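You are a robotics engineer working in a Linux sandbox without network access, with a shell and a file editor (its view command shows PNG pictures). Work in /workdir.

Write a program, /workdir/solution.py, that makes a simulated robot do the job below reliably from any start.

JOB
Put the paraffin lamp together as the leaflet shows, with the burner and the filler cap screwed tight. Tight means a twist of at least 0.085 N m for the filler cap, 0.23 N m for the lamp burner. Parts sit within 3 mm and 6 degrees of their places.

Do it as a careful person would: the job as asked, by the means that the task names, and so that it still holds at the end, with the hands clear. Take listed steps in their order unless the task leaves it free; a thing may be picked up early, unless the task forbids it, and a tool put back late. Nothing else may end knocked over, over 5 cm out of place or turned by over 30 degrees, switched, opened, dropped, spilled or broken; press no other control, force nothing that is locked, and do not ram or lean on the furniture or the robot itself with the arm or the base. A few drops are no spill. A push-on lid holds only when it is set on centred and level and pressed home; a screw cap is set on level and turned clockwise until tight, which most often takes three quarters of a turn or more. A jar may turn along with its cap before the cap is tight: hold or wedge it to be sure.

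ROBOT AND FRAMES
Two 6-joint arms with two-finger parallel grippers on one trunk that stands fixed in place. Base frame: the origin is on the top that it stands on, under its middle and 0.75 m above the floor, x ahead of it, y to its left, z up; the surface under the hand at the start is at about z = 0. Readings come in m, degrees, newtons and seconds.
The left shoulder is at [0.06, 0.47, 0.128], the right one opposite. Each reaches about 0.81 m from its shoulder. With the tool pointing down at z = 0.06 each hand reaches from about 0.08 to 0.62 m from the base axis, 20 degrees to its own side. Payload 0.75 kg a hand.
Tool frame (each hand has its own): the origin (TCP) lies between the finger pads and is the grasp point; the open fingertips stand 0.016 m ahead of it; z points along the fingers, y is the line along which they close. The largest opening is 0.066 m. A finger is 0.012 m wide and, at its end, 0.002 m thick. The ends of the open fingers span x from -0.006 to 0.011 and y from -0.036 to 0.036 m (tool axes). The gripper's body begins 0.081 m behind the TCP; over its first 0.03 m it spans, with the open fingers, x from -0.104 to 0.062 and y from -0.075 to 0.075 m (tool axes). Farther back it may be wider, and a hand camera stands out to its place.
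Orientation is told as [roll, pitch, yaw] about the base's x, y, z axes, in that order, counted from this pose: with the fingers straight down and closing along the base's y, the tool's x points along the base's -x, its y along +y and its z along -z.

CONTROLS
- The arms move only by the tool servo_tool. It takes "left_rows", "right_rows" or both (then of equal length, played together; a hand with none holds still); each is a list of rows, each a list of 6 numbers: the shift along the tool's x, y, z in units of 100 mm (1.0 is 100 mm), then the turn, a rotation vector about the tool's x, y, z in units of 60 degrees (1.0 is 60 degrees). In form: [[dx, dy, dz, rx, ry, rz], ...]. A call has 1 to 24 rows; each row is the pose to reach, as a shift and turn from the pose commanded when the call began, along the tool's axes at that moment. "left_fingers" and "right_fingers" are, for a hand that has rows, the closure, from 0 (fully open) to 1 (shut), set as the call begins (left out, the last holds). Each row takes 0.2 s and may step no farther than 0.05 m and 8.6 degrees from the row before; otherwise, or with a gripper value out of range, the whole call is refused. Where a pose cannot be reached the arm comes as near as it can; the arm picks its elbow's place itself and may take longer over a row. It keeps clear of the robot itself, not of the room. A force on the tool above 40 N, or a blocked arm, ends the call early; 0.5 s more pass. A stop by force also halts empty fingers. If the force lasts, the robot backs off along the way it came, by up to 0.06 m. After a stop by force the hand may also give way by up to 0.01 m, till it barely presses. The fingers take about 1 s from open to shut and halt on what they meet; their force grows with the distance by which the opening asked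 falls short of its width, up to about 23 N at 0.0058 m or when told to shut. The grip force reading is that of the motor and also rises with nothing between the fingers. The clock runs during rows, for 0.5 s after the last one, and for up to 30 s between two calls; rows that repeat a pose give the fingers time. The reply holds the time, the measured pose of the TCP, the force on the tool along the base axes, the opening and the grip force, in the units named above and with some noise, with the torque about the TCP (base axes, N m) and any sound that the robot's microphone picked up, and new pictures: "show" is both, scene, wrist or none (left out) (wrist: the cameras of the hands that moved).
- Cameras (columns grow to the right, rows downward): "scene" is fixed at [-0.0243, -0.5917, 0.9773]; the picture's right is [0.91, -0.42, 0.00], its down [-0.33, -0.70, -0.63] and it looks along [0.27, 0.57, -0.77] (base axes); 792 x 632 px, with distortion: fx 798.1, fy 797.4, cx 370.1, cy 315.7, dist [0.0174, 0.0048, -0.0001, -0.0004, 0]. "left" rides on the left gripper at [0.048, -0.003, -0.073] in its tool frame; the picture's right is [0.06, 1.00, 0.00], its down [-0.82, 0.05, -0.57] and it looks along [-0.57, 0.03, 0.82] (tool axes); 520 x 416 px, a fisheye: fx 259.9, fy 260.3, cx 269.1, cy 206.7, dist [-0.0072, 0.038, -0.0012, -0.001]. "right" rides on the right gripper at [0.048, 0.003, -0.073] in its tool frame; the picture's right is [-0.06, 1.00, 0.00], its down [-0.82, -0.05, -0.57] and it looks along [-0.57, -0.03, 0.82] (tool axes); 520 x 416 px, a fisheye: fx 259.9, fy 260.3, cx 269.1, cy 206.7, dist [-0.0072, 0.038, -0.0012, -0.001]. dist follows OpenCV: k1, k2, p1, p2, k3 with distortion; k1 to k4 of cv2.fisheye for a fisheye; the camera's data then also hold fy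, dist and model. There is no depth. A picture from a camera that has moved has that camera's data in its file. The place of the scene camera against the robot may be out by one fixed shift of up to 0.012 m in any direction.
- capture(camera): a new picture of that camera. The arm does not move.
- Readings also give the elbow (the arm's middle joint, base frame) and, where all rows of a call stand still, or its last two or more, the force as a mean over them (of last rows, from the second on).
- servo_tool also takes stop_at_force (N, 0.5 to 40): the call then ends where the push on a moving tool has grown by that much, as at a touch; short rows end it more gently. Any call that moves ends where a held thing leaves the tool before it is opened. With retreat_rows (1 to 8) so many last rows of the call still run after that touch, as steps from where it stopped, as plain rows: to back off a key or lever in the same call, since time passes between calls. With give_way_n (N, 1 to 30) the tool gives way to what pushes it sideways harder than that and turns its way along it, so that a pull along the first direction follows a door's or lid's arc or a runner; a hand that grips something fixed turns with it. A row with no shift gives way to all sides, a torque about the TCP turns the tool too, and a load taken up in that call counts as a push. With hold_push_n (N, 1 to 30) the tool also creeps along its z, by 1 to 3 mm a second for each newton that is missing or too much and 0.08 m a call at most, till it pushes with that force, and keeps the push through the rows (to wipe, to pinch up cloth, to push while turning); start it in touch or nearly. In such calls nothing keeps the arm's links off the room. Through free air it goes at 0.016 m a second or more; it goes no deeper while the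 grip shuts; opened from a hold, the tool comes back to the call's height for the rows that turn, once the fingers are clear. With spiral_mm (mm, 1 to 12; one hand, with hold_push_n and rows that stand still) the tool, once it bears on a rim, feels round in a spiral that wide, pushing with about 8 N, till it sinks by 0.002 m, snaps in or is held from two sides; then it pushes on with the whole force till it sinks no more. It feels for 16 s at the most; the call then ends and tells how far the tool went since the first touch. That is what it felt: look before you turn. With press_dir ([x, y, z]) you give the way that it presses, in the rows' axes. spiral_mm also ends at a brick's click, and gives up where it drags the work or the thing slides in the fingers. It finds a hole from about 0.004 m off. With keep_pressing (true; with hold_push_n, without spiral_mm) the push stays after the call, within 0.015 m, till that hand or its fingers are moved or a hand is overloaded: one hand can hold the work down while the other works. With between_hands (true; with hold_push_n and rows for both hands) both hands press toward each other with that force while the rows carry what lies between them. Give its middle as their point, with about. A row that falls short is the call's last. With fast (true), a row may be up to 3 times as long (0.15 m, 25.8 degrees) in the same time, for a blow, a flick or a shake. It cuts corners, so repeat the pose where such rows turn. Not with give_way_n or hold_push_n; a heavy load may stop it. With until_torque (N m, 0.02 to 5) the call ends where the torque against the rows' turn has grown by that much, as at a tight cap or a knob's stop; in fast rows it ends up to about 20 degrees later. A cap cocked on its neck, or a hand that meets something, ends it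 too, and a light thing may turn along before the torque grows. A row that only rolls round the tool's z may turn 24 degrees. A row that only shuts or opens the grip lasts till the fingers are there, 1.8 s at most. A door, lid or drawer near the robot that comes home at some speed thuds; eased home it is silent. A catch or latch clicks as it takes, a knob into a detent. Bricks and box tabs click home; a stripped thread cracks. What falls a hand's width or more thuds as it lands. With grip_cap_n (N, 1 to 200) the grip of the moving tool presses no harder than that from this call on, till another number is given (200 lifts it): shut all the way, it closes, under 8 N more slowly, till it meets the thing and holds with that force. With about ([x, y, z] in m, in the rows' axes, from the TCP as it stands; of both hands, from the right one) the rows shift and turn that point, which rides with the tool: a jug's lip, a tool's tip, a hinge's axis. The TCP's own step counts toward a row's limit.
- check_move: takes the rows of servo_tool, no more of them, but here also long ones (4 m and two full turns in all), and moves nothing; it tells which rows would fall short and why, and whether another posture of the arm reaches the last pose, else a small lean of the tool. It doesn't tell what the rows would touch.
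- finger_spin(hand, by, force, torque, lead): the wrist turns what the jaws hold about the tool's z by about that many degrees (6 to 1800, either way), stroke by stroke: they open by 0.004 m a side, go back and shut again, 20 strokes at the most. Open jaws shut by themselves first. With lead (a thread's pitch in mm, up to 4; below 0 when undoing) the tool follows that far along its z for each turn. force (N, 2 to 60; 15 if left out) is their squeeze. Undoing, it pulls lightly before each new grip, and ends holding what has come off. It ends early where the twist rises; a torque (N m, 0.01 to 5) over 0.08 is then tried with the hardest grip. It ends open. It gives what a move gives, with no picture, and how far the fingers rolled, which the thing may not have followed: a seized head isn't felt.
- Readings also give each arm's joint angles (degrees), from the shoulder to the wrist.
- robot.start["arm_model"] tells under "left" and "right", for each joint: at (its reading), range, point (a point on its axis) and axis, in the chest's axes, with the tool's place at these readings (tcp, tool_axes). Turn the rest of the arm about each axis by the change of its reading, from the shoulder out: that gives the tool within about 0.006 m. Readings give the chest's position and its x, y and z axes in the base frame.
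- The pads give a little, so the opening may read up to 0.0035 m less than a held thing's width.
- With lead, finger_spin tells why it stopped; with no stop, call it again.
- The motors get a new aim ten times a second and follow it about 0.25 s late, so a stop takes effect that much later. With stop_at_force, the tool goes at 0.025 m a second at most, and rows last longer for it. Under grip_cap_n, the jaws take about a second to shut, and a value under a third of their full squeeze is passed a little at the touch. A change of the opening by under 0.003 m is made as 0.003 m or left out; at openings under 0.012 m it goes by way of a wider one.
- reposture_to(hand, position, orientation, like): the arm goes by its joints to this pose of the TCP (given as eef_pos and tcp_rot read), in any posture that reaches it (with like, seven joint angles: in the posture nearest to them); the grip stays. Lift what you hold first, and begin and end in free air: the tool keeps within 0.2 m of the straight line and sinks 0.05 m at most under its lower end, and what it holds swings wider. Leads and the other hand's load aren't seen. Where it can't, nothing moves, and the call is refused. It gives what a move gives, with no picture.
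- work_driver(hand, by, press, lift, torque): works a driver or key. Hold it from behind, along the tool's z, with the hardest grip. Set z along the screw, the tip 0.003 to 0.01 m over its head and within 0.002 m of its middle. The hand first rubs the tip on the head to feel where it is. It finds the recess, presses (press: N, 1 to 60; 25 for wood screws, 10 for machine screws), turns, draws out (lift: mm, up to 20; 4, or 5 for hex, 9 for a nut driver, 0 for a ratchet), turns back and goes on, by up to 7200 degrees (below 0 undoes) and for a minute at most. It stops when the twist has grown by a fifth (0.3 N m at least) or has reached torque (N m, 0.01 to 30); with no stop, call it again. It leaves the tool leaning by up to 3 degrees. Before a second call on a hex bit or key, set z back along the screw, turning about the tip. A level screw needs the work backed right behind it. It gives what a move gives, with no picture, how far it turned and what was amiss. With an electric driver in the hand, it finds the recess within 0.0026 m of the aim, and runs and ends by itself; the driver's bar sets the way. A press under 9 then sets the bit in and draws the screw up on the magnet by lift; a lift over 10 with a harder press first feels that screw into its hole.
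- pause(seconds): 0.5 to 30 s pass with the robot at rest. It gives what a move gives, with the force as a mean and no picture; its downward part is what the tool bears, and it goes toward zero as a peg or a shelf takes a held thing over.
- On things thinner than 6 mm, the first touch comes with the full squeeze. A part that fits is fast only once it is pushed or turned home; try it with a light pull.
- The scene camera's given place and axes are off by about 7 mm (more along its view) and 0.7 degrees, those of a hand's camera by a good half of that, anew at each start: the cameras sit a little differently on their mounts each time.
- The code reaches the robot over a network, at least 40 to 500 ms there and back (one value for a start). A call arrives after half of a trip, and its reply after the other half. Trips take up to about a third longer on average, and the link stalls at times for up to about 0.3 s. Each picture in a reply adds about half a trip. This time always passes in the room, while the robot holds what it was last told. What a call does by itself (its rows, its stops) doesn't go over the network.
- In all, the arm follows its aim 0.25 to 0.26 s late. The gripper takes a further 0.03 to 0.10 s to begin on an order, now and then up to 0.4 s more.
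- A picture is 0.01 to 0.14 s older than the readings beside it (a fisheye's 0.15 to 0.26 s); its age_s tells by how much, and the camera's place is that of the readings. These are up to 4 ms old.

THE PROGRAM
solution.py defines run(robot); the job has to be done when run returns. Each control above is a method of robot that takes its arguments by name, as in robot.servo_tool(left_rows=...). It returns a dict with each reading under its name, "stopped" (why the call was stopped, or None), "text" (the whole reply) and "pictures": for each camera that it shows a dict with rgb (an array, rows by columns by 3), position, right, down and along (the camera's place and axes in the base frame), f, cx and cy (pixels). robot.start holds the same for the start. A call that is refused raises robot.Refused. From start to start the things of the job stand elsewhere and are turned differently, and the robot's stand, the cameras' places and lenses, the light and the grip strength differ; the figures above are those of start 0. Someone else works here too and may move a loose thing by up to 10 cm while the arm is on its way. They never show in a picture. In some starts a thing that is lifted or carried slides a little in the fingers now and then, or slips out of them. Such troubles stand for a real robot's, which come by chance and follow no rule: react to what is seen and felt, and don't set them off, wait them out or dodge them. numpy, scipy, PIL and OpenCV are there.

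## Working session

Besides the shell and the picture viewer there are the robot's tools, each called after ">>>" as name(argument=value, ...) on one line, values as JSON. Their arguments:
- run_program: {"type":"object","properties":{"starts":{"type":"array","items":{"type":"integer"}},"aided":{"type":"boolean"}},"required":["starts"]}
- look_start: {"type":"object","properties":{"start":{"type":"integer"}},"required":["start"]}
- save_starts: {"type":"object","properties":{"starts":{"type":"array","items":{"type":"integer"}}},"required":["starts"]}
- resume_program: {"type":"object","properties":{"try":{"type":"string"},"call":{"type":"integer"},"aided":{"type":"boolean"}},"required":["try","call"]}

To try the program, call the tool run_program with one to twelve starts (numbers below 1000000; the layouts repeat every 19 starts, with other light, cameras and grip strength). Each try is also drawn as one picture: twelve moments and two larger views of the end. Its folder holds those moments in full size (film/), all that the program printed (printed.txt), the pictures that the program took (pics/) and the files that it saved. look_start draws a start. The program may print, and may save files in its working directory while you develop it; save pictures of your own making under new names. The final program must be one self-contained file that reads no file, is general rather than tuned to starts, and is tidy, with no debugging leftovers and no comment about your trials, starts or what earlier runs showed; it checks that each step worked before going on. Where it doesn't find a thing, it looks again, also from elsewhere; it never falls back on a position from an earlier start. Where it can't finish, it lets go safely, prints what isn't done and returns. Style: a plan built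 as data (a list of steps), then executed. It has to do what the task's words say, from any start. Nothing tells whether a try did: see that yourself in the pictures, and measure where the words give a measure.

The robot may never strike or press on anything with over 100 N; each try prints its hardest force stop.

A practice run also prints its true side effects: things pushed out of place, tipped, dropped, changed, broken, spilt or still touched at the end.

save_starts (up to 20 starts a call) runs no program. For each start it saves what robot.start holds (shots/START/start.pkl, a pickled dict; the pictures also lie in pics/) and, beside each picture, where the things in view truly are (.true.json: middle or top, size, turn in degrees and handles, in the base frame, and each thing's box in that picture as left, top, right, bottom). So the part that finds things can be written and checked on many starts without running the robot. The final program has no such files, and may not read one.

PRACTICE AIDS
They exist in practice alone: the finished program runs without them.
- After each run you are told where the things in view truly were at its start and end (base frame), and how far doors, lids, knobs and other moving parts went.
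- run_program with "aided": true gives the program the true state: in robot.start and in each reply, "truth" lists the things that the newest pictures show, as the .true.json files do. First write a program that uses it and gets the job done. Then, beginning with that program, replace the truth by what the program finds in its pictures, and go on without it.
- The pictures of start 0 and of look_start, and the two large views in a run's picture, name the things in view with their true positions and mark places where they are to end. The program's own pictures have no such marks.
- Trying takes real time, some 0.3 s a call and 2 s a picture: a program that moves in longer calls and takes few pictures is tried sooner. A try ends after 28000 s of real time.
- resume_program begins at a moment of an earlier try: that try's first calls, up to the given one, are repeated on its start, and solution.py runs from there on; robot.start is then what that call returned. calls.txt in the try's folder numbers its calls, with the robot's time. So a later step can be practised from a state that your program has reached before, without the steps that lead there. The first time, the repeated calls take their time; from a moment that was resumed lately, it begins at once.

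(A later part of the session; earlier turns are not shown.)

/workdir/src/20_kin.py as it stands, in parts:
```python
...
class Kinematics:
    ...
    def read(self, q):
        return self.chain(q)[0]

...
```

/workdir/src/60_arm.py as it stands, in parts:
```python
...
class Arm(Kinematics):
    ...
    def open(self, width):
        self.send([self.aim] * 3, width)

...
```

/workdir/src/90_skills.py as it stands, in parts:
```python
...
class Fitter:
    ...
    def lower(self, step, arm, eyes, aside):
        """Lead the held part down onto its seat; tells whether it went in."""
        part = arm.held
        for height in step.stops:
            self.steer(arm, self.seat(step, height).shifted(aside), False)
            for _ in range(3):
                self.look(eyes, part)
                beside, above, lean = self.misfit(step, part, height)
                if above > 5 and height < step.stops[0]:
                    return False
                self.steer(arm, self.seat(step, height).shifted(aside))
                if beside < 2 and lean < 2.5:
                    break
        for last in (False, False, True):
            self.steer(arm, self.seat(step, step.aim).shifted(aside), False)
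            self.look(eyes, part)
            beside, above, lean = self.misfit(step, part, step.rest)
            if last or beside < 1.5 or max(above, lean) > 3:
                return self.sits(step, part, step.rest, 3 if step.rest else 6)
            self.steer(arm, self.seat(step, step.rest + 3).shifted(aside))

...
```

```bash
cd /workdir && grep -h "CARRY\|REVERSED\|LOCATED\|JOINED\|^[a-zA-Z]" runs/039_start131/log.txt | cut -c1-200 | head -50
```

```text
[134 c26 75s] REVERSED terr [-0.4 -0.  -0.3] tilt 180/180 yaw 167.0
[134 c26 75s] LOCATED board [314.1  90.6  -0. ] [8.3 8.9 8.3 9.1 8.  7.9 8.3 8.  7.9] mem 317
[213 c27 75s] CARRY filler cap left grip z 6 beta -180 cost 2.3+0.3 to rest [200. -40.  26.] [ 0.  0. -1.] q [ 78.2  12.7 116.5   1.1  49.  -84.6] [ 74.5  41.5  64.6   1.4  71.7 -17.4]
[303 c55 207s] CARRY filler cap right grip z 6 beta -169 cost 1.2+0.6 to rest [200. -40.  26.] [ 0.  0. -1.] q [ 68.9  22.1  99.    9.4  49.  -31. ] [ 70.7  20.2 101.8   3.6  45.   -1.3]
[385 c81 294s] CARRY filler cap left grip z 6 beta -180 cost 1.3+0.3 to rest [200. -40.  26.] [ 0.  0. -1.] q [ 74.3  40.7  66.8   2.   69.6 -49.3] [ 74.7  41.2  65.2   1.3  71.3 -47.2]
[400 c87 344s] REVERSED terr [-0.6 -0.3 -1.7] tilt 1/180 yaw -156.0
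[407 c91 361s] CARRY filler cap left grip z 8 beta 0 cost 1.4+0.0 to seat q [ 74.3  39.9  68.    2.3  69.  -92.1] [62.5 27.  67.6  1.4 83.1  1. ]
[414 c95 380s] REVERSED terr [-0.5 -0.9 -0.6] tilt 178/180 yaw -156.0
[454 c99 396s] CARRY filler cap right grip z 6 beta 135 cost 2.2+0.7 to rest [ 293.9 -216.5   24.4] [ 0.9 -0.5  0. ] q [ 82.9  14.9 124.9 -79.4  23.8 -66.1] [ 70.5  16.3 121.5 -47.5  62.7 135.9]
[506 c140 519s] CARRY filler cap right grip z 8 beta 56 cost 0.6+1.0 to seat q [ 28.4  20.6 108.5  33.   70.3  46.8] [ 83.7  35.1  71.4 -55.8  74.1 102.9]
[674 c350 847s] JOINED filler cap ([0.289, 0.039, 0.128], 0, 178.0) ([0.289, 0.09, 0.095], 0, -91.0)
[683 c357 873s] CARRY wick left grip z 40 beta 0 cost 0.0+0.5 to seat q [ 28.8 -15.4 139.6   1.3  53.1   3. ] [59.9 16.8 78.6  0.8 82.4 -4.8]
[737 c415 975s] JOINED wick ([0.29, 0.09, 0.147], 0, 104.0) ([0.289, 0.091, 0.095], 0, -91.0)
[744 c421 998s] CARRY burner left grip z 42 beta 23 cost 0.1+0.1 to seat q [66.5 45.2 54.1 -1.1 55.9  3. ] [ 61.8   1.9 100.5  -4.5  53.3  11.4]
[877 c580 1254s] JOINED burner ([0.289, 0.092, 0.145], 0, -166.0) ([0.289, 0.091, 0.095], 0, -91.0)
[884 c586 1277s] CARRY flame spreader left grip z 26 beta 11 cost 0.0+0.0 to seat q [47.6 42.6 59.7 -0.6 64.2  0.1] [59.6  8.4 86.6  1.3 71.7 -3.8]
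[929 c630 1357s] JOINED flame spreader ([0.289, 0.091, 0.175], 0, -2.0) ([0.289, 0.091, 0.095], 0, -91.0)
[936 c636 1382s] CARRY shade ring right grip z 14 beta 23 cost 0.1+0.2 to seat q [40.9 37.8 69.8  3.8 62.9 30.5] [ 69.2  29.6  59.4  14.   69.1 -28.5]
[1004 c719 1501s] JOINED shade ring ([0.289, 0.091, 0.168], 0, -42.0) ([0.289, 0.091, 0.095], 0, -91.0)
[1012 c725 1526s] CARRY chimney left grip z 112 beta -34 cost 1.2+0.5 to seat q [126.1  27.7 113.5 -52.4  76.8 158.3] [  67.8   -4.7   93.3  -17.5   61.  -147.6]
chimney: the chimney isn't where it should be
[1147 c840 1772s] LOCATED board [314.3  90.1   0.1] [9.1 8.7 8.5 8.9 9.2 9.1 9.5 9.6 8.8 8.6 9.2 8.5 8.9 9.2 9.3 9.3 9.5 9.2 9.3 9.3 9.3 9.6 9.4 9.3 9.3 9.5 9.2 8.8 9.4 9.1 8.6 9.6 9.2 9.3 9.4 9.4 7.3
[1150 c841 1772s] CARRY chimney left grip z 112 beta 11 cost 0.0+0.1 to seat q [ 76.9 -26.6 137.   -0.4  56.3   4.8] [60.4  9.9 68.5  0.  88.4  3.1]
[1215 c905 1890s] JOINED chimney ([0.289, 0.089, 0.221], 0, 90.0) ([0.289, 0.09, 0.095], 0, -91.0)
[1223 c912 1916s] CARRY shade left grip z 70 beta 23 cost 0.1+0.3 to seat q [ 19.7 -12.4 133.2  -0.5  34.2   2.3] [59.5  0.8 87.   2.1 67.6 -5.6]
[1286 c976 2027s] JOINED shade ([0.29, 0.089, 0.213], 0, -136.0) ([0.289, 0.09, 0.095], 0, -91.0)
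The lamp is put together.
```

```bash
cd /workdir && python3 - <<'E'
p='src/90_skills.py'
s=open(p).read()
a='''                if beside < 2 and lean < 2.5:
                    break
        for last in'''
b='''                if beside < 2 and lean < 2.5:
                    break
            else:
                return False
        for last in'''
assert s.count(a)==1
open(p,'w').write(s.replace(a,b))
E
cat src/10_geom.py src/20_kin.py src/30_shapes.py src/35_robot_shapes.py src/37_part_shapes.py
```

```text
"""Puts a paraffin lamp together with two arms.

The board, the font and the parts are found by fitting their shapes to pictures; the same fits keep track of
the errors of the arms and the cameras. Each step of PLAN is carried out while the other hand looks on, and is
checked before the next one begins.
"""

from collections import namedtuple
from contextlib import suppress
from functools import cache, cached_property
from itertools import pairwise, product

import cv2
import numpy as np
from scipy import ndimage as ndi
from scipy.spatial import ConvexHull
from scipy.spatial.transform import Rotation

MM = 1e-3
DEG = np.pi / 180
EX, EY, EZ = np.eye(3)
DOWN = np.diag([-1.0, 1.0, -1.0])


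# ---------------------------------------------------------------- geometry

def norm(v):
    return np.sqrt(np.square(v).sum(-1))


def unit(v):
    v = np.asarray(v, float)
    return v / (norm(v)[..., None] + 1e-12)


def wrap(a):
    return (a + np.pi) % (2 * np.pi) - np.pi


def grid(corner, cell, shape):
    return np.stack(np.meshgrid(*map(np.arange, shape), indexing="ij"), -1) * cell + corner


def rx(a):
    c, s = np.cos(a), np.sin(a)
    return np.array([[1, 0, 0], [0, c, -s], [0, s, c]])


def ry(a):
    c, s = np.cos(a), np.sin(a)
    return np.array([[c, 0, s], [0, 1, 0], [-s, 0, c]])


def rz(a):
    c, s = np.cos(a), np.sin(a)
    return np.array([[c, -s, 0], [s, c, 0], [0, 0, 1]])


def exp(v):
    return cv2.Rodrigues(np.array(v, float))[0]


def log(R):
    return Rotation.from_matrix(R).as_rotvec()


def swing(a, b):
    """The least rotation that turns direction a into direction b."""
    a, b = unit(a), unit(b)
    axis = np.cross(a, b)
    if norm(axis) < 1e-9:
        axis = np.cross(a, EX if abs(a[0]) < 0.9 else EY) * 1e-9
    return exp(unit(axis * 1e6) * np.arctan2(norm(axis), a @ b))


def angle(a, b):
    return np.arccos(np.clip(unit(a) @ unit(b), -1, 1))


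class Pose:
    """A rigid transform: position p and axes R."""

    def __init__(self, p=(0, 0, 0), R=None):
        self.p = np.array(p, float)
        self.R = np.eye(3) if R is None else np.array(R, float)

    def __mul__(self, other):
        return Pose(self.p + self.R @ other.p, self.R @ other.R)

    def __call__(self, points):
        return np.asarray(points, float) @ self.R.T + self.p

    @property
    def z(self):
        return self.R[:, 2]

    def inv(self):
        return Pose(-self.R.T @ self.p, self.R.T)

    def local(self, points):
        return (np.asarray(points, float) - self.p) @ self.R

    def shifted(self, d):
        return Pose(self.p + d, self.R)

    def nudged(self, d):
        """Shifted by d[:3] and turned about its origin by d[3:], in the outer axes."""
        return Pose(self.p + d[:3], exp(d[3:]) @ self.R)

    def to(self, other):
        return np.r_[other.p - self.p, log(other.R @ self.R.T)]


def aligned(pose, target):
    """The pose moved onto the target's origin and z axis, with the least turn."""
    return Pose(target.p, swing(pose.z, target.z) @ pose.R)


def backed(tool, way):
    return tool.shifted(-tool.z * way)


def carried(J, lever):
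    """Shifts and turns (the columns of J) as they move a point at the end of a lever."""
    return np.vstack([J[:3] + np.cross(J[3:].T, lever).T, J[3:]])


def tool_axes(heading, lean=0.0, spin=0.0):
    """Fingers leaning from straight down toward a heading, then rolled about themselves."""
    return rz(heading) @ ry(-lean) @ DOWN @ rz(spin)


# ---------------------------------------------------------------- arm kinematics

UPPER_ARM = np.array([0.05955, 0.0, 0.3])
FOREARM, HAND = 0.3, 0.1997
LOW = np.array([-170, -98, 28, -168, 14, -170]) * DEG
HIGH = np.array([170, 66, 172, 168, 122, 170]) * DEG


class Kinematics:
    """One arm as it is read, and as it truly stands once its errors are estimated.

    The state holds the errors: 6 joint offsets, the base's shift (3) and tilt (2), the stretch of the
    long links, and a shift (3) and turn (3) of the tool that hold only near the present posture.
    """

    SPREAD = np.r_[np.array([1.5, 0.8, 0.9, 3.5, 1.6, 3.5]) * DEG, 5 * MM, 5 * MM, 2 * MM, 0.35 * DEG, 0.35 * DEG,
                   2 * MM, [1 * MM] * 3, [0.2 * DEG] * 3]
    PASSING = slice(12, 18)

    def __init__(self, shoulder, signs):
        self.shoulder, self.signs = shoulder, signs
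        self.state, self.q = np.zeros(len(self.SPREAD)), np.zeros(6)

    def nudge(self, step):
        self.state = self.state + step

    def chain(self, q, e=np.zeros(len(SPREAD))):
        """The tool's pose, and a point on and the direction of each joint's axis."""
        q = q * self.signs
        A = rx(e[9]) @ ry(e[10]) @ rz(q[0])
        B = A @ ry(q[1])
        C = B @ ry(q[2])
        D = C @ rz(q[3])
        E = D @ ry(q[4])
        base = self.shoulder + e[6:9]
        elbow = base + B @ (UPPER_ARM + EZ * e[11])
        wrist = elbow + C[:, 2] * (FOREARM + e[11])
        axes = np.array([A[:, 2], B[:, 1], C[:, 1], D[:, 2], E[:, 1], E[:, 2]])
        return (Pose(wrist + E[:, 2] * HAND, E @ rz(q[5])),
                np.array([base, base, elbow, wrist, wrist, wrist]), axes * self.signs[:, None])

    def read(self, q):
        return self.chain(q)[0]

    def gravity(self, q):
        """Rough torque of the arm's weight on each joint."""
        tool, at, axes = self.chain(q)
        torque = np.zeros(6)
        for mass, centre, last in ((0.8, (at[1] + at[2]) / 2, 2), (0.75, (at[2] + at[3]) / 2, 3),
                                   (1.0, (at[3] + tool.p) / 2, 6)):
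            arm = centre - at[:last]
            torque[:last] += 9.81 * mass * (arm[:, 0] * axes[:last, 1] - arm[:, 1] * axes[:last, 0])
        return torque

    def true_chain(self, q):
        tool, at, axes = self.chain(q + self.state[:6], self.state)
        return tool.nudged(self.state[self.PASSING]), at, axes

    def tool(self, q):
        return self.true_chain(q)[0]

    @property
    def pose(self):
        return self.tool(self.q)

    def motion(self):
        """The tool's true pose, and how it shifts and turns with each error."""
        tool, at, axes = self.true_chain(self.q)
        J = np.zeros((6, len(self.state)))
        J[:3, :6], J[3:, :6] = np.cross(axes, tool.p - at).T, axes.T
        J[:3, 6:9] = np.eye(3)
        J[:3, 9:11], J[3:, 9:11] = np.cross([EX, EY], tool.p - at[0]).T, np.eye(3)[:, :2]
        J[:3, 11] = rz(self.q[0] * self.signs[0]) @ ry(self.q[1])[:, 2] + unit(at[3] - at[2])
        J[:, self.PASSING] = np.eye(6)
        return tool, {self: J}

    def solve_read(self, pose):
        """Joint readings at which the tool reads as this pose, or None."""
        w = pose.p - pose.z * HAND - self.shoulder
        reach, upper = np.hypot(w[0], w[1]), norm(UPPER_ARM)
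        c = (w @ w - upper ** 2 - FOREARM ** 2) / (2 * upper * FOREARM)
        if abs(c) >= 1:
            return None
        bend, crank = np.arccos(c), np.arctan2(UPPER_ARM[0], UPPER_ARM[2])
        q0 = np.arctan2(w[1], w[0])
        q1 = np.arctan2(reach, w[2]) - crank - np.arctan2(FOREARM * np.sin(bend), upper + FOREARM * c)
        M = (rz(q0) @ ry(q1 + bend + crank)).T @ pose.R
        return np.array([q0, q1, bend + crank, np.arctan2(M[1, 2], M[0, 2]), np.arccos(np.clip(M[2, 2], -1, 1)),
                         np.arctan2(M[2, 1], -M[2, 0])]) * self.signs

    def solve(self, pose, slack=0.0):
        """Joint readings that truly put the tool at this pose, or None beyond the limits."""
        q = self.solve_read(pose)
        for _ in range(4):
            if q is None:
                return None
            tool = self.tool(q)
            if norm(tool.p - pose.p) + 0.1 * np.abs(tool.R - pose.R).max() < 0.05 * MM:
                break
            q = self.solve_read(pose * tool.inv() * self.read(q))
        if q is None or np.any(q < LOW - slack) or np.any(q > HIGH + slack):
            return None
        return q


# ---------------------------------------------------------------- solids

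class Lathe:
    """A solid of revolution about z; its outline (r, z in mm) runs anticlockwise."""

    def __init__(self, tint, outline, at=(0, 0, 0)):
        self.tint, self.at = tint, np.array(at) * MM
        self.P = np.array(outline, float) * MM
        self.D = np.roll(self.P, -1, 0) - self.P
        self.N = unit(self.D[:, ::-1] * [1, -1])
        self.sharp = (self.N * np.roll(self.N, 1, 0)).sum(1) < np.cos(35 * DEG)
        (_, low), (radius, high) = self.P.min(0), self.P.max(0)
        self.middle, self.size = self.at + [0, 0, (low + high) / 2], np.hypot(radius, (high - low) / 2)
        self.table = None

    def moved(self, pose):
        return Lathe(self.tint, self.P / MM, pose(self.at) / MM)

    def hit(self, o, d):
        """How far each ray from o goes before it meets the surface."""
        o = o - self.at
        (r0, z0), (dr, dz) = self.P.T, self.D.T
        dz = np.where(np.abs(dz) < 1e-5, 1e-5, dz)
        e, f = r0 + dr / dz * (o[2] - z0), dr / dz * d[:, 2:]
        a = d[:, :1] ** 2 + d[:, 1:2] ** 2 - f * f + 1e-18
        b = o[0] * d[:, :1] + o[1] * d[:, 1:2] - e * f
        disc = b * b - a * (o[0] ** 2 + o[1] ** 2 - e * e)
        root = np.sqrt(np.maximum(disc, 0))
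        t = np.stack([-b - root, -b + root]) / a
        u = (o[2] + t * d[:, 2:] - z0) / dz
        return np.where((disc >= 0) & (u >= 0) & (u <= 1) & (t > 0), t, np.inf).min((0, 2))

    def edges(self, o, step):
        """Points and tangents of the creases and limbs that face an eye at o."""
        o = o - self.at
        rho = max(np.hypot(o[0], o[1]), 1e-9)
        where, turn, limb = [], [], []
        for i in np.flatnonzero(self.P[:, 0] > 0):
            (r, z), N = self.P[i], self.N[[i - 1, i]]
            n = int(max(2 * np.pi * r / step, 12))
            a = (np.arange(n) + 0.5) * 2 * np.pi / n
            front = N[:, :1] * (rho * np.cos(a) - r) + N[:, 1:] * (o[2] - z) > 0
            a = a[(front[0] != front[1]) | (self.sharp[i] & front[0])]
            where.append(np.full(len(a), float(i)))
            turn.append(a)
            limb.append(np.zeros(len(a), bool))
        for j in np.flatnonzero(self.N[:, 0] > 0.02):
            r, z = self.P[j]
            c = (r - self.N[j, 1] * (o[2] - z) / self.N[j, 0]) / rho
            if abs(c) < 1:
                n = int(max(1, norm(self.D[j]) / step + 0.5))
                where.append(np.tile(j + (np.arange(n) + 0.5) / n, 2))
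                turn.append(np.repeat([np.arccos(c), -np.arccos(c)], n))
                limb.append(np.ones(2 * n, bool))
        where, limb = np.concatenate(where), np.concatenate(limb)
        turn = np.concatenate(turn) + np.arctan2(o[1], o[0])
        i = where.astype(int)
        (r, z), along = (self.P[i] + (where - i)[:, None] * self.D[i]).T, unit(self.D[i])
        c, s = np.cos(turn), np.sin(turn)
        T = np.where(limb[:, None], np.c_[along[:, 0] * c, along[:, 0] * s, along[:, 1]], np.c_[-s, c, 0 * c])
        return np.c_[r * c, r * s, z] + self.at, T

    def surface(self, step):
        points = []
        for p, d in zip(self.P, self.D):
            n = int(norm(d) / step) + 1
            for r, z in p + d * np.arange(n)[:, None] / n:
                a = np.linspace(0, 2 * np.pi, int(2 * np.pi * r / step + 0.9), endpoint=False)
                points.append(np.c_[r * np.cos(a), r * np.sin(a), z + 0 * a])
        return np.vstack(points) + self.at

    def distance(self, X):
        """Signed distance of points from the surface."""
        if self.table is None:
            gap, inside = np.inf, False
            for p, d in zip(self.P, self.D):
                Q = grid([0, -40 * MM] - p, 0.5 * MM, (240, 500))
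                gap = np.minimum(gap, norm(Q - np.clip(Q @ d / (d @ d), 0, 1)[..., None] * d))
                crosses = (Q[..., 1] > 1e-7) != (Q[..., 1] > d[1] + 1e-7)
                inside = inside ^ (crosses & (Q[..., 1] * d[0] / (d[1] + 1e-12) > Q[..., 0]))
            self.table = np.float32(np.where(inside, -gap, gap))
        X = X - self.at
        cell = np.c_[np.hypot(X[:, 0], X[:, 1]), X[:, 2] + 40 * MM] / (0.5 * MM)
        within = np.clip(cell, 0, np.array(self.table.shape) - 1)
        return self.table[tuple(np.rint(within).astype(int).T)] + norm(cell - within) * 0.4 * MM


class Convex:
    """The convex hull of some corners (mm)."""

    def __init__(self, tint, corners):
        self.tint, self.corners = tint, np.array(corners, float) * MM
        self.hull = ConvexHull(self.corners)
        self.planes = np.unique(self.hull.equations.round(7), axis=0)
        self.middle = (self.corners.min(0) + self.corners.max(0)) / 2
        self.size = norm(self.corners - self.middle).max()

    def moved(self, pose):
        return Convex(self.tint, pose(self.corners) / MM)

    def hit(self, o, d):
        inside = 1.5 * MM * (self.tint == "robot") - (self.planes[:, :3] @ o + self.planes[:, 3])
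        rate = d @ self.planes[:, :3].T
        t = inside / np.where(np.abs(rate) < 1e-12, 1e-12, rate)
        enter = np.where(rate < 0, t, -np.inf).max(1)
        leave = np.where(rate < 0, np.inf, t).min(1)
        return np.where((enter < leave) & (enter > 0), enter, np.inf)

    def edges(self, o, step):
        """Points and tangents of the silhouette, clockwise as the eye sees it."""
        front = self.hull.equations @ np.r_[o, 1] > 0
        lines = []
        for face, k in zip(*np.nonzero(front[:, None] & ~front[self.hull.neighbors])):
            a, b = self.corners[np.delete(self.hull.simplices[face], k)]
            lines.append((a, b) if np.cross(a - o, b - o) @ (self.middle - o) > 0 else (b, a))
        return along_lines(lines, step)

    def surface(self, step):
        points = []
        for a, b, c in self.corners[self.hull.simplices]:
            n = int(max(norm(b - a), norm(c - a), norm(c - b)) / step) + 1
            points += [a + (b - a) * i / n + (c - a) * j / n for i in range(n + 1) for j in range(n + 1 - i)]
        points = np.vstack([self.corners, points])
        thinned = points[np.unique(np.rint(points / step), axis=0, return_index=True)[1]]
        return np.unique(np.vstack([self.corners, thinned]), axis=0)

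    def distance(self, X):
        return (X @ self.planes[:, :3].T + self.planes[:, 3]).max(1)


class Lines:
    """Straight edges that hide nothing."""

    def __init__(self, lines):
        self.tint, self.lines, self.middle, self.size = "robot", lines, np.mean(lines, (0, 1)), 0.05

    def hit(self, o, d):
        return np.inf

    def edges(self, o, step):
        return along_lines(self.lines, step)


def box(xs, ys, zs, tint="robot"):
    return Convex(tint, [(x, y, z) for x in xs for y in ys for z in zs])


def tube(tint, inner, outer, low, high, at=(0, 0, 0)):
    return Lathe(tint, [(inner, low), (outer, low), (outer, high), (inner, high)], at)


def along_lines(lines, step):
    X, T = [np.zeros((0, 3))], [np.zeros((0, 3))]
    for a, b in lines:
        n = int(norm(b - a) / step)
        X.append(np.linspace(a, b, n + 2)[1:-1])
        T.append(np.tile(unit(b - a), (n, 1)))
    return np.vstack(X), np.vstack(T)


# ---------------------------------------------------------------- the robot's shape

FINGER = [(-2, 0, 15.5), (7.4, 0, 15.5), (-2, 2.7, 15.5), (7.4, 2.7, 15.5), (-24, 6, -43), (20.5, 6, -43),
          (-24, 27, -43), (20, 27, -43)]
KNUCKLE = [(x, y, z) for x, z in ((-24, -43), (20.5, -43), (-30, -60), (30, -54), (-24, -82), (24, -82))
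           for y in (6, 28)]
FINGERS = [(side, Convex("robot", np.array(piece) * [1, side, 1])) for side in (-1, 1) for piece in (FINGER, KNUCKLE)]
FINGER_LINES = np.array([[(-2.1, 0.2, 15.5), (-25, 6.4, -50.3)], [(-2.1, 0.4, 16.9), (7.3, 0.4, 17.1)],
                         [(8.3, 2.2, 15.5), (16.7, 19.2, -25)], [(-16.9, 7.1, -55.7), (1.5, 2.1, -3.1)],
                         [(2, 2.3, -3.4), (10.2, 5.6, -42)]]) * MM
PADS = np.array([2.7, 0, 13]) * MM
WIDEST = 66.1 * MM
PALM = [box((-36, 34), (-75, 75), (-122, -81)), box((-106, -36), (-25, 25), (-140, -81)),
        box((30, 64), (-16, 16), (-108, -79)), box((-36, 36), (-36, 36), (-225, -122))]
LINKS = [box((-30, 30), (-40, 40), (-35, 300)), box((-30, 80), (-45, 45), (0, 335)),
         Convex("robot", [(x, side * y, z) for x, y in ((105, 45), (45, 105), (-45, 105), (-205, 65))
                          for side in (-1, 1) for z in (-128, -105)]), box((-65, 65), (-65, 65), (-105, 25))]
# The robot refuses to bring a hand into this space around an arm's base.
KEEP_OUT = Lathe("robot", [(0, 0), (118, 0), (118, 78), (104, 92), (60, 92), (60, 150), (0, 150)])
POST = [box((-50, 50), (-50, 50), (0, 85)),
        Convex("robot", [(x + back, y, z) for x in (-20, 20) for y in (-20, 20) for back, z in ((0, 85), (-150, 600))])]
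HEAD = box((-260, -40), (-110, 110), (500, 1000))


def finger_solids(tool, opening):
    return [(solid, tool * Pose([0, side * opening / 2, 0])) for side, solid in FINGERS]


def link_solids(tool, at, axes):
    """Palm, forearm, upper arm and base, from the joints' points and axes."""
    y, fore, upper = axes[1], unit(at[3] - at[2]), unit(at[2] - at[1])
    upper = exp(y * -np.arctan2(UPPER_ARM[0], UPPER_ARM[2])) @ upper
    poses = [Pose(at[2], np.c_[np.cross(y, fore), y, fore]), Pose(at[1], np.c_[np.cross(y, upper), y, upper]),
             Pose(at[0]), Pose(at[0])]
    return [(solid, tool) for solid in PALM] + list(zip(LINKS, poses))


# ---------------------------------------------------------------- the shapes of the job's things

BOARD_TOP = 12 * MM
BOARD = [Convex("green", [(i * x, j * y, z) for i in (-1, 1) for j in (-1, 1)
                          for x, y, z in ((149.6, 369, 0), (150.2, 371, 10.2), (144, 365, 12))])]
HOLDER = [tube("wood", 6.5, 12.5, 12, 24, at=(-81, -250, 0))]
LEAFLET = [Convex("white", [(x + back, y, z) for x, z in ((-94, 5), (57, 268))
                            for y in (-214, 214) for back in (0, 3)]),
           box((-96, 96), (-214, 214), (0, 4), "white")]
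FONT = [Lathe("blue", [(0, 43), (16.7, 43), (34.6, 46.6), (55.3, 56.3), (65.4, 66.5), (70.2, 79.2), (71.1, 97),
                       (66.4, 108), (0, 108)]),
        Lathe("dark", [(0, 0), (63, 0), (63, 4.5), (44, 13), (25.4, 22.4), (16.7, 27.5), (16.7, 43), (0, 43)]),
        tube("brass", 17.4, 20.6, 108, 116), tube("brass", 6.4, 10.8, 108, 165),
        tube("brass", 4, 7.7, 108, 120.4, at=(52, 0, 0))]
CAP = [Lathe("brass", [(0, 11.3), (8.5, 11.3), (8.5, 0), (12.4, 0), (12.4, 13.2), (11.8, 14), (0, 14)])]
WICK = [tube("white", 11.8, 14.7, 20, 53.1), tube("brass", 12.3, 15, 0, 20)]
BURNER = [Lathe("brass", [(16.1, 13), (17.8, 9.4), (22.3, 9.4), (22.3, 0), (25.3, 0), (25.3, 31), (34, 31), (34, 34),
                          (28.9, 34), (28.9, 50.1), (26.1, 50.1), (26.1, 34.5), (16.1, 34.5)])]
SPREADER = [Lathe("brass", [(0, 0), (4.5, 0), (5.7, 2.3), (5.7, 20.3), (12, 20.3), (12, 32.2), (10.6, 35.4),
                            (0, 35.4)])]
RING = [Lathe("brass", [(60.6, 16.3), (71, 16.3), (71, 28.4), (68.7, 28.4), (68.7, 18.5), (60.6, 18.5)]),
        tube("brass", 30, 34.4, 0, 11.3),
        *(Convex("brass", np.array([(x, y, z + up) for x, z in ((34, 6), (61, 15)) for y in (-2.5, 2.5)
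                                    for up in (0, 3)]) @ rz(turn * DEG).T) for turn in (30, 150, 270))]
CHIMNEY = [Lathe("glass", [(23.3, 0), (25.1, 0), (25.7, 23), (28.7, 35.5), (29.1, 45), (28.9, 54), (24.9, 66),
                           (20.1, 80.5), (19.9, 136), (17.8, 136), (18, 80), (26.8, 54), (26.8, 35), (23.3, 23)])]
SHADE = [Lathe("white", [(63.3, 0), (65.8, 0), (66.1, 13.5), (63.7, 28.4), (56.7, 44.1), (45.8, 55.7), (36.2, 61.4),
                         (29.8, 64.1), (29.8, 80), (26.6, 80), (26.6, 61.8), (42, 54), (54.5, 42), (61, 27)])]
```

```bash
cd /workdir && cat src/40_view.py src/45_belief.py
```

```text
# ---------------------------------------------------------------- bodies and pictures

class Body:
    """Some solids; the state is their pose on a parent: an arm, another body, or the room (None)."""

    def __init__(self, name, solids, state=None, parent=None):
        self.name, self.solids, self.state, self.parent = name, solids, state, parent
        self.round = all(isinstance(solid, Lathe) for solid in solids[:1])

    @property
    def points(self):
        return np.vstack([cloud(solid) for solid in self.solids])

    @property
    def probes(self):
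        """A few points of the surface, and their tints."""
        tints = np.concatenate([[solid.tint] * len(cloud(solid)) for solid in self.solids])
        some = np.random.default_rng(0).choice(len(tints), 90)
        return self.points[some], tints[some]

    @property
    def middle(self):
        return EZ * self.points[:, 2].max() / 2

    def at(self, pose):
        return Body(self.name, self.solids, pose)

    def nudge(self, step):
        self.state = self.state and self.state.nudged(step)

    @property
    def pose(self):
        return self.parent.pose * self.state if self.parent else self.state

    def motion(self):
        """The pose, and how it shifts and turns with each state on which it depends."""
        outer, links = self.parent.motion() if self.parent else (Pose(), {})
        pose = outer * self.state
        links = {item: carried(J, pose.p - outer.p) for item, J in links.items()}
        return pose, {**links, self: np.kron(np.eye(2), outer.R)}


def placed(bodies):
    return [(solid, pose) for body in bodies for pose in [body.pose] for solid in body.solids]


@cache
def cloud(solid):
    return solid.surface(np.clip(solid.size / 9, 4 * MM, 14 * MM))


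def gaps(X, solids):
    """How far each point is from the nearest of some placed solids."""
    return np.min([np.ones(len(X))] + [solid.distance(pose.local(X)) for solid, pose in solids], 0)


def camera_pose(picture):
    u, _, v = np.linalg.svd(np.array([picture["right"], picture["down"], picture["along"]]).T)
    return Pose(picture["position"], u @ v)


def sample(image, uv):
    """Bilinear values of an image at pixels (rows, columns, 2)."""
    return cv2.remap(image, uv.astype(np.float32), None, cv2.INTER_LINEAR, borderMode=cv2.BORDER_REPLICATE)


def blur(image, width):
    return cv2.GaussianBlur(image, (0, 0), width)


class View:
    """A picture with its lens, its camera, and the robot's solids that screen parts of it."""

    TONES = np.float32([[0.25, 0.25, 0.25], [-1, 1, 0], [0, -0.7, 0.7]])
    TURNS, FINE = 8, 128

    def __init__(self, picture, camera):
        self.camera, self.riders = camera, []
        self.f = np.array([picture["f"], picture.get("fy", picture["f"])])
        self.c = np.array([picture["cx"], picture["cy"]])
        self.k = np.r_[picture.get("dist", []), np.zeros(5)]
        self.fisheye = picture.get("model") == "fisheye"
        self.rgb = blur(np.float32(picture["rgb"]), 0.8) + 12
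        self.size = np.array(self.rgb.shape[1::-1])
        self.slopes = [np.int16(cv2.Sobel(self.rgb, -1, x, 1 - x, scale=self.FINE / 8)) for x in (1, 0)]
        self.fields = {}

    def screen(self, solids):
        back = self.camera.pose.inv()
        self.riders = [(solid, back * pose) for solid, pose in solids]

    @property
    def screens(self):
        camera = self.camera.pose
        return [(solid, camera * pose) for solid, pose in self.riders]

    def freeze(self):
        self.camera = Body("camera", [], self.camera.pose)

    def pixels(self, Y):
        """Where points given in the camera's axes appear."""
        k = self.k
        if self.fisheye:
            r = np.hypot(Y[..., 0], Y[..., 1]) + 1e-12
            t = np.minimum(np.arctan2(r, Y[..., 2]), 1.6)
            u = t * t
            gain = t * (1 + u * (k[0] + u * (k[1] + u * (k[2] + u * k[3])))) / r
            return Y[..., :2] * gain[..., None] * self.f + self.c
        x, y = (Y[..., i] / np.maximum(Y[..., 2], 1e-3) for i in (0, 1))
        u = np.minimum(x * x + y * y, 2)
        gain = 1 + u * (k[0] + u * (k[1] + u * k[4]))
        return np.stack([x * gain + 2 * k[2] * x * y + k[3] * (u + 2 * x * x),
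                         y * gain + k[2] * (u + 2 * y * y) + 2 * k[3] * x * y], -1) * self.f + self.c

    def project(self, X):
        return self.pixels(self.camera.pose.local(X))

    def rays(self, uv):
        d, k = (np.asarray(uv, float) - self.c) / self.f, self.k
        r = norm(d) + 1e-12
        t = np.linspace(0, 1.5, 400)
        if self.fisheye:
            t = np.interp(r, t * np.polyval([k[3], k[2], k[1], k[0], 1], t * t), t)
        else:
            t = np.arctan(np.interp(r, t * np.polyval([k[4], k[1], k[0], 1], t * t), t))
        return np.concatenate([d * (np.sin(t) / r)[..., None], np.cos(t)[..., None]], -1) @ self.camera.pose.R.T

    def covers(self, uv, rim=3):
        inside = np.all((uv > rim) & (uv < self.size - 1 - rim), -1)
        return inside & (norm((uv - self.c) / self.f) < 1.08)

    def index(self, X):
        """The numbers of the pixels on which these points appear; 0 outside the picture."""
        uv = self.project(X)
        return np.int32((np.rint(uv) @ [1, self.size[0]]) * self.covers(uv))

    def depth(self, rays, solids):
        """How far each ray from the camera goes before it meets one of these placed solids."""
        eye, far = self.camera.pose.p, np.full(len(rays), np.inf)
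        for solid, pose in solids:
            to = pose(solid.middle) - eye
            near = np.flatnonzero(rays @ to > np.sqrt(max(to @ to - (solid.size + 3 * MM) ** 2, 0)) - 0.05 * solid.size)
            if len(near):
                far[near] = np.minimum(far[near], solid.hit(pose.local(eye), rays[near] @ pose.R))
        return far

    def mask(self, solids):
        """The pixels that these placed solids cover."""
        uv = grid((1, 1), 3, (self.size + 2) // 3)
        hit = np.isfinite(self.depth(self.rays(uv).reshape(-1, 3), solids)).reshape(uv.shape[:2]).T
        return hit.repeat(3, 0).repeat(3, 1)[:self.size[1], :self.size[0]]

    def sees(self, X, solids):
        """Which points are in the picture and hidden neither by the robot nor by these solids."""
        seen = self.covers(self.project(X))
        to = X[seen] - self.camera.pose.p
        seen[seen] = self.depth(unit(to), self.screens + solids) > norm(to) - 1.5 * MM
        return seen

    def field(self, green, level):
        """For each pixel and direction of a normal, how much edge lies within about 2 ** level pixels."""
        if (green, level) not in self.fields:
            if level:
                wide = cv2.dilate(self.field(green, level - 1), np.ones((3, 3)))
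                self.fields[green, level] = cv2.pyrDown(wide)
            else:
                gx, gy = (cv2.transform(g / blur(self.rgb, 2), self.TONES / self.FINE) for g in self.slopes)
                self.fields[green, level] = np.dstack([ridges(gx, gy, green, turn * np.pi / self.TURNS)
                                                       for turn in range(self.TURNS * (1 + green))])
        return self.fields[green, level]


def ridges(gx, gy, green, turn):
    """How clear an edge with its normal turned this way is at each pixel, from the slopes of the tones."""
    c, s = float(np.cos(turn)), float(np.sin(turn))
    across, along = contrast(gx * c + gy * s, green), contrast(gy * c - gx * s, False)
    edge = np.maximum(across - along * (0.3 if green else 0.8), 0)
    edge = np.maximum(edge - blur(edge, 3) - 0.002, 0)
    return np.uint8(255 * edge / (edge + 0.015))


def contrast(change, green):
    """The size of a change of tones; for a green thing, only that of leaving green."""
    return np.maximum(-change[..., 1], 0) if green else np.sqrt(np.einsum("...i,...i", change, change))


class Outline:
    """The edges of a body that one view can see."""

    def __init__(self, view, body, others, gap=3.0):
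        self.view, self.body = view, body
        self.green = body.solids[0].tint == "green"
        self.faint = 0.004 if body.solids[0].tint == "glass" else 0.01
        pose = body.pose
        eye = pose.local(view.camera.pose.p)
        self.scale = view.f[0] / max(norm(eye - body.solids[0].middle), 0.05)
        self.gap = max(gap, body.solids[0].size * self.scale / 70)
        X, T = (np.vstack(a) for a in zip(*(solid.edges(eye, self.gap / self.scale) for solid in body.solids)))
        shortening = norm(np.cross(T, unit(X - eye)))
        kept = np.diff(np.floor(np.cumsum(shortening)), prepend=0) > 0
        kept[kept] = view.sees(pose(X[kept]), placed([body] + [other for other in others if other is not body]))
        self.X, self.T = X[kept], T[kept]

    def locate(self, belief):
        """Project the edges, and tell how their pixels move with the belief's states."""
        (pose, moves), (camera, turns) = self.body.motion(), self.view.camera.motion()
        X = pose(self.X)
        self.uv = self.view.pixels(camera.local(X))
        slope = (self.view.pixels(camera.local(X[:, None] + np.eye(3) * 1e-5)) - self.uv[:, None]) * 1e5
        self.along = unit(np.einsum("ni,nij->nj", self.T @ pose.R.T, slope))
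        self.normal = self.along[:, ::-1] * [1, -1]
        slope = slope.transpose(0, 2, 1)
        shift = belief.stacked(moves) - carried(belief.stacked(turns), pose.p - camera.p)
        return np.concatenate([slope, np.cross((X - pose.p)[:, None], slope)], 2) @ shift

    def merit(self, uv, level):
        """How much edge lies under the points, for each set of their pixels."""
        field = self.view.field(self.green, level)
        turn = np.rint(np.arctan2(self.normal[:, 1], self.normal[:, 0]) * View.TURNS / np.pi).astype(int)
        u, v = np.clip(np.rint(uv / 2 ** level), 0, np.array(field.shape[1::-1]) - 1).astype(int).T
        return field[v, u, turn[:, None] % field.shape[2]].sum(0) / 255

    def nearest(self, sigma):
        """For each point, the offset of the likeliest edge along its normal, and its weight."""
        view, steps = self.view, np.arange(-10, 10.1) / 2
        uv = self.uv[:, None] + self.normal[:, None] * steps[:, None]
        level = sample(view.rgb, uv).mean(1, keepdims=True) * View.FINE
        gx, gy = (sample(g, uv) / level @ View.TONES.T for g in view.slopes)
        across, along = (contrast(gx * d[:, :1, None] + gy * d[:, 1:, None], green)
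                         for d, green in ((self.normal, self.green), (self.along, False)))
        a, b, c = across[:, :-2], across[:, 1:-1], across[:, 2:]
        clear = np.clip(b - along[:, 1:-1] * (0.4 if self.green else 1.2) - self.faint / 2, 0, None)
        merit = ((b >= a) & (b > c)) * np.sqrt(clear) * np.exp(-(steps[1:-1] / sigma) ** 2 / 4.5)
        at = np.arange(len(b)), merit.argmax(1)
        offset = steps[1:-1][at[1]] + 0.25 * (a - c)[at] / np.minimum((a - 2 * b + c)[at], -1e-9)
        return offset, (merit[at] > 0) * np.minimum(clear[at] / (3 * self.faint), 1) / (1 + (offset / sigma) ** 2) ** 2


# ---------------------------------------------------------------- estimating poses

def spread(shift, turn, about=(0, 0, 0)):
    """Covariance of a pose that may shift (mm) and turn (degrees) about a point (from its origin)."""
    root = carried(np.diag(np.r_[np.ones(3) * shift * MM, np.ones(3) * turn * DEG]), -np.array(about, float))
    return root @ root.T


class Belief:
    """The joint uncertainty of some states, kept up to date with pictures (an iterated Kalman filter)."""

    def __init__(self):
        self.slots, self.P = {}, np.zeros((0, 0))
        self.random = np.random.default_rng(0)

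    def reset(self, item, covariance):
        if item not in self.slots:
            self.slots[item] = slice(len(self.P), len(self.P) + len(covariance))
            self.P = np.pad(self.P, (0, len(covariance)))
        slot = self.slots[item]
        self.P[slot], self.P[:, slot] = 0, 0
        self.P[slot, slot] = covariance

    def loosen(self, item, covariance):
        self.P[self.slots[item], self.slots[item]] += covariance

    def doubt(self, arm, times):
        """Allow for so many times the usual errors that hold only near one posture."""
        at = np.r_[self.slots[arm]][arm.PASSING]
        self.P[at, at] += (times * arm.SPREAD[arm.PASSING]) ** 2

    def fade(self, arm, keep):
        """Forget a share of the errors that hold only near one posture."""
        at = np.r_[self.slots[arm]][arm.PASSING]
        self.P[at] *= keep
        self.P[:, at] *= keep
        self.P[at, at] += (1 - keep ** 2) * arm.SPREAD[arm.PASSING] ** 2
        arm.state[arm.PASSING] *= keep

    def stacked(self, links):
        J = np.zeros((6, len(self.P)))
        for item, block in links.items():
            if item in self.slots:
                J[:, self.slots[item]] = block
        return J

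    def move(self, step):
        for item, slot in self.slots.items():
            item.nudge(step[slot])

    def search(self, outlines, root):
        """The likeliest of the states within the uncertainty, by particles that move to ever sharper edges."""
        flows = [outline.locate(self) @ root for outline in outlines]
        normal = np.vstack([np.einsum("ni,nij->nj", o.normal, flow) for o, flow in zip(outlines, flows)])
        _, size, ways = np.linalg.svd(normal / np.sqrt(len(normal)), full_matrices=False)
        size, ways = size[size > 0.5], ways[size > 0.5]
        if not len(size):
            return np.zeros(len(root))
        flows = [flow @ ways.T for flow in flows]
        z, top = self.random.normal(0, 1.3, (500, len(size))), int(np.clip(np.log2(size[0] / 2.5), 0, 3))
        z[0] = 0
        for level in np.repeat(np.arange(top, -1, -1), 4):
            merit = sum(o.merit(o.uv + (flow @ z.T).transpose(2, 0, 1), level) for o, flow in zip(outlines, flows))
            best = z[np.argsort(np.square(z).sum(1) / 2 - 120 * merit / len(normal))[:24]]
            jump = np.minimum(0.8, 1.5 * 2 ** level / size) * self.random.uniform(0.1, 1, (240, 1))
            z = np.vstack([best, np.repeat(best, 10, 0) + jump * self.random.normal(size=jump.shape)])
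        return best[0] @ ways

    def fit(self, views, body, others=(), least=0.3):
        """Move the states till the body's edges lie on those of the pictures.

        Returns the share of its edges that were found, or None if too few are in sight; under the
        share `least`, nothing changes. `length` is then how many pixels of edge were looked for.
        """
        def outlines(gap):
            found = [Outline(view, body, others, gap) for view in views]
            return [outline for outline in found if len(outline.X) * outline.gap > 25]

        before = {item: item.state for item in self.slots}
        root = np.linalg.cholesky(self.P + 1e-13 * np.eye(len(self.P)))
        lines, support = outlines(4.0), None
        if lines:
            z = self.search(lines, root)
            self.move(root @ z)
            lines = outlines(2.5)
        for sigma in (2.5, 1.8, 1.3, 1.0, 0.9, 0.9) if lines else ():
            H, pull, found = np.eye(len(z)), -z, []
            for line in lines:
                flow = line.locate(self)
                A = np.einsum("ni,nij->nj", line.normal, flow) @ root
                offset, weight = line.nearest(sigma)
                found.append(weight.sum() * line.gap)
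                noise = 0.4 ** 2 + (0.2 * MM * line.scale) ** 2
                weight = weight * min(line.gap / 12, 25 / (weight.sum() + 1)) / noise
                H, pull = H + A.T @ (A * weight[:, None]), pull + A.T @ (weight * offset)
            step = np.linalg.solve(H, pull)
            self.move(root @ step)
            self.length = sum(len(line.X) * line.gap for line in lines)
            z, support = z + step, sum(found) / self.length
        if support is not None and support >= least:
            self.P = root @ np.linalg.solve(H, root.T)
        else:
            for item, state in before.items():
                item.state = state
        return support
```

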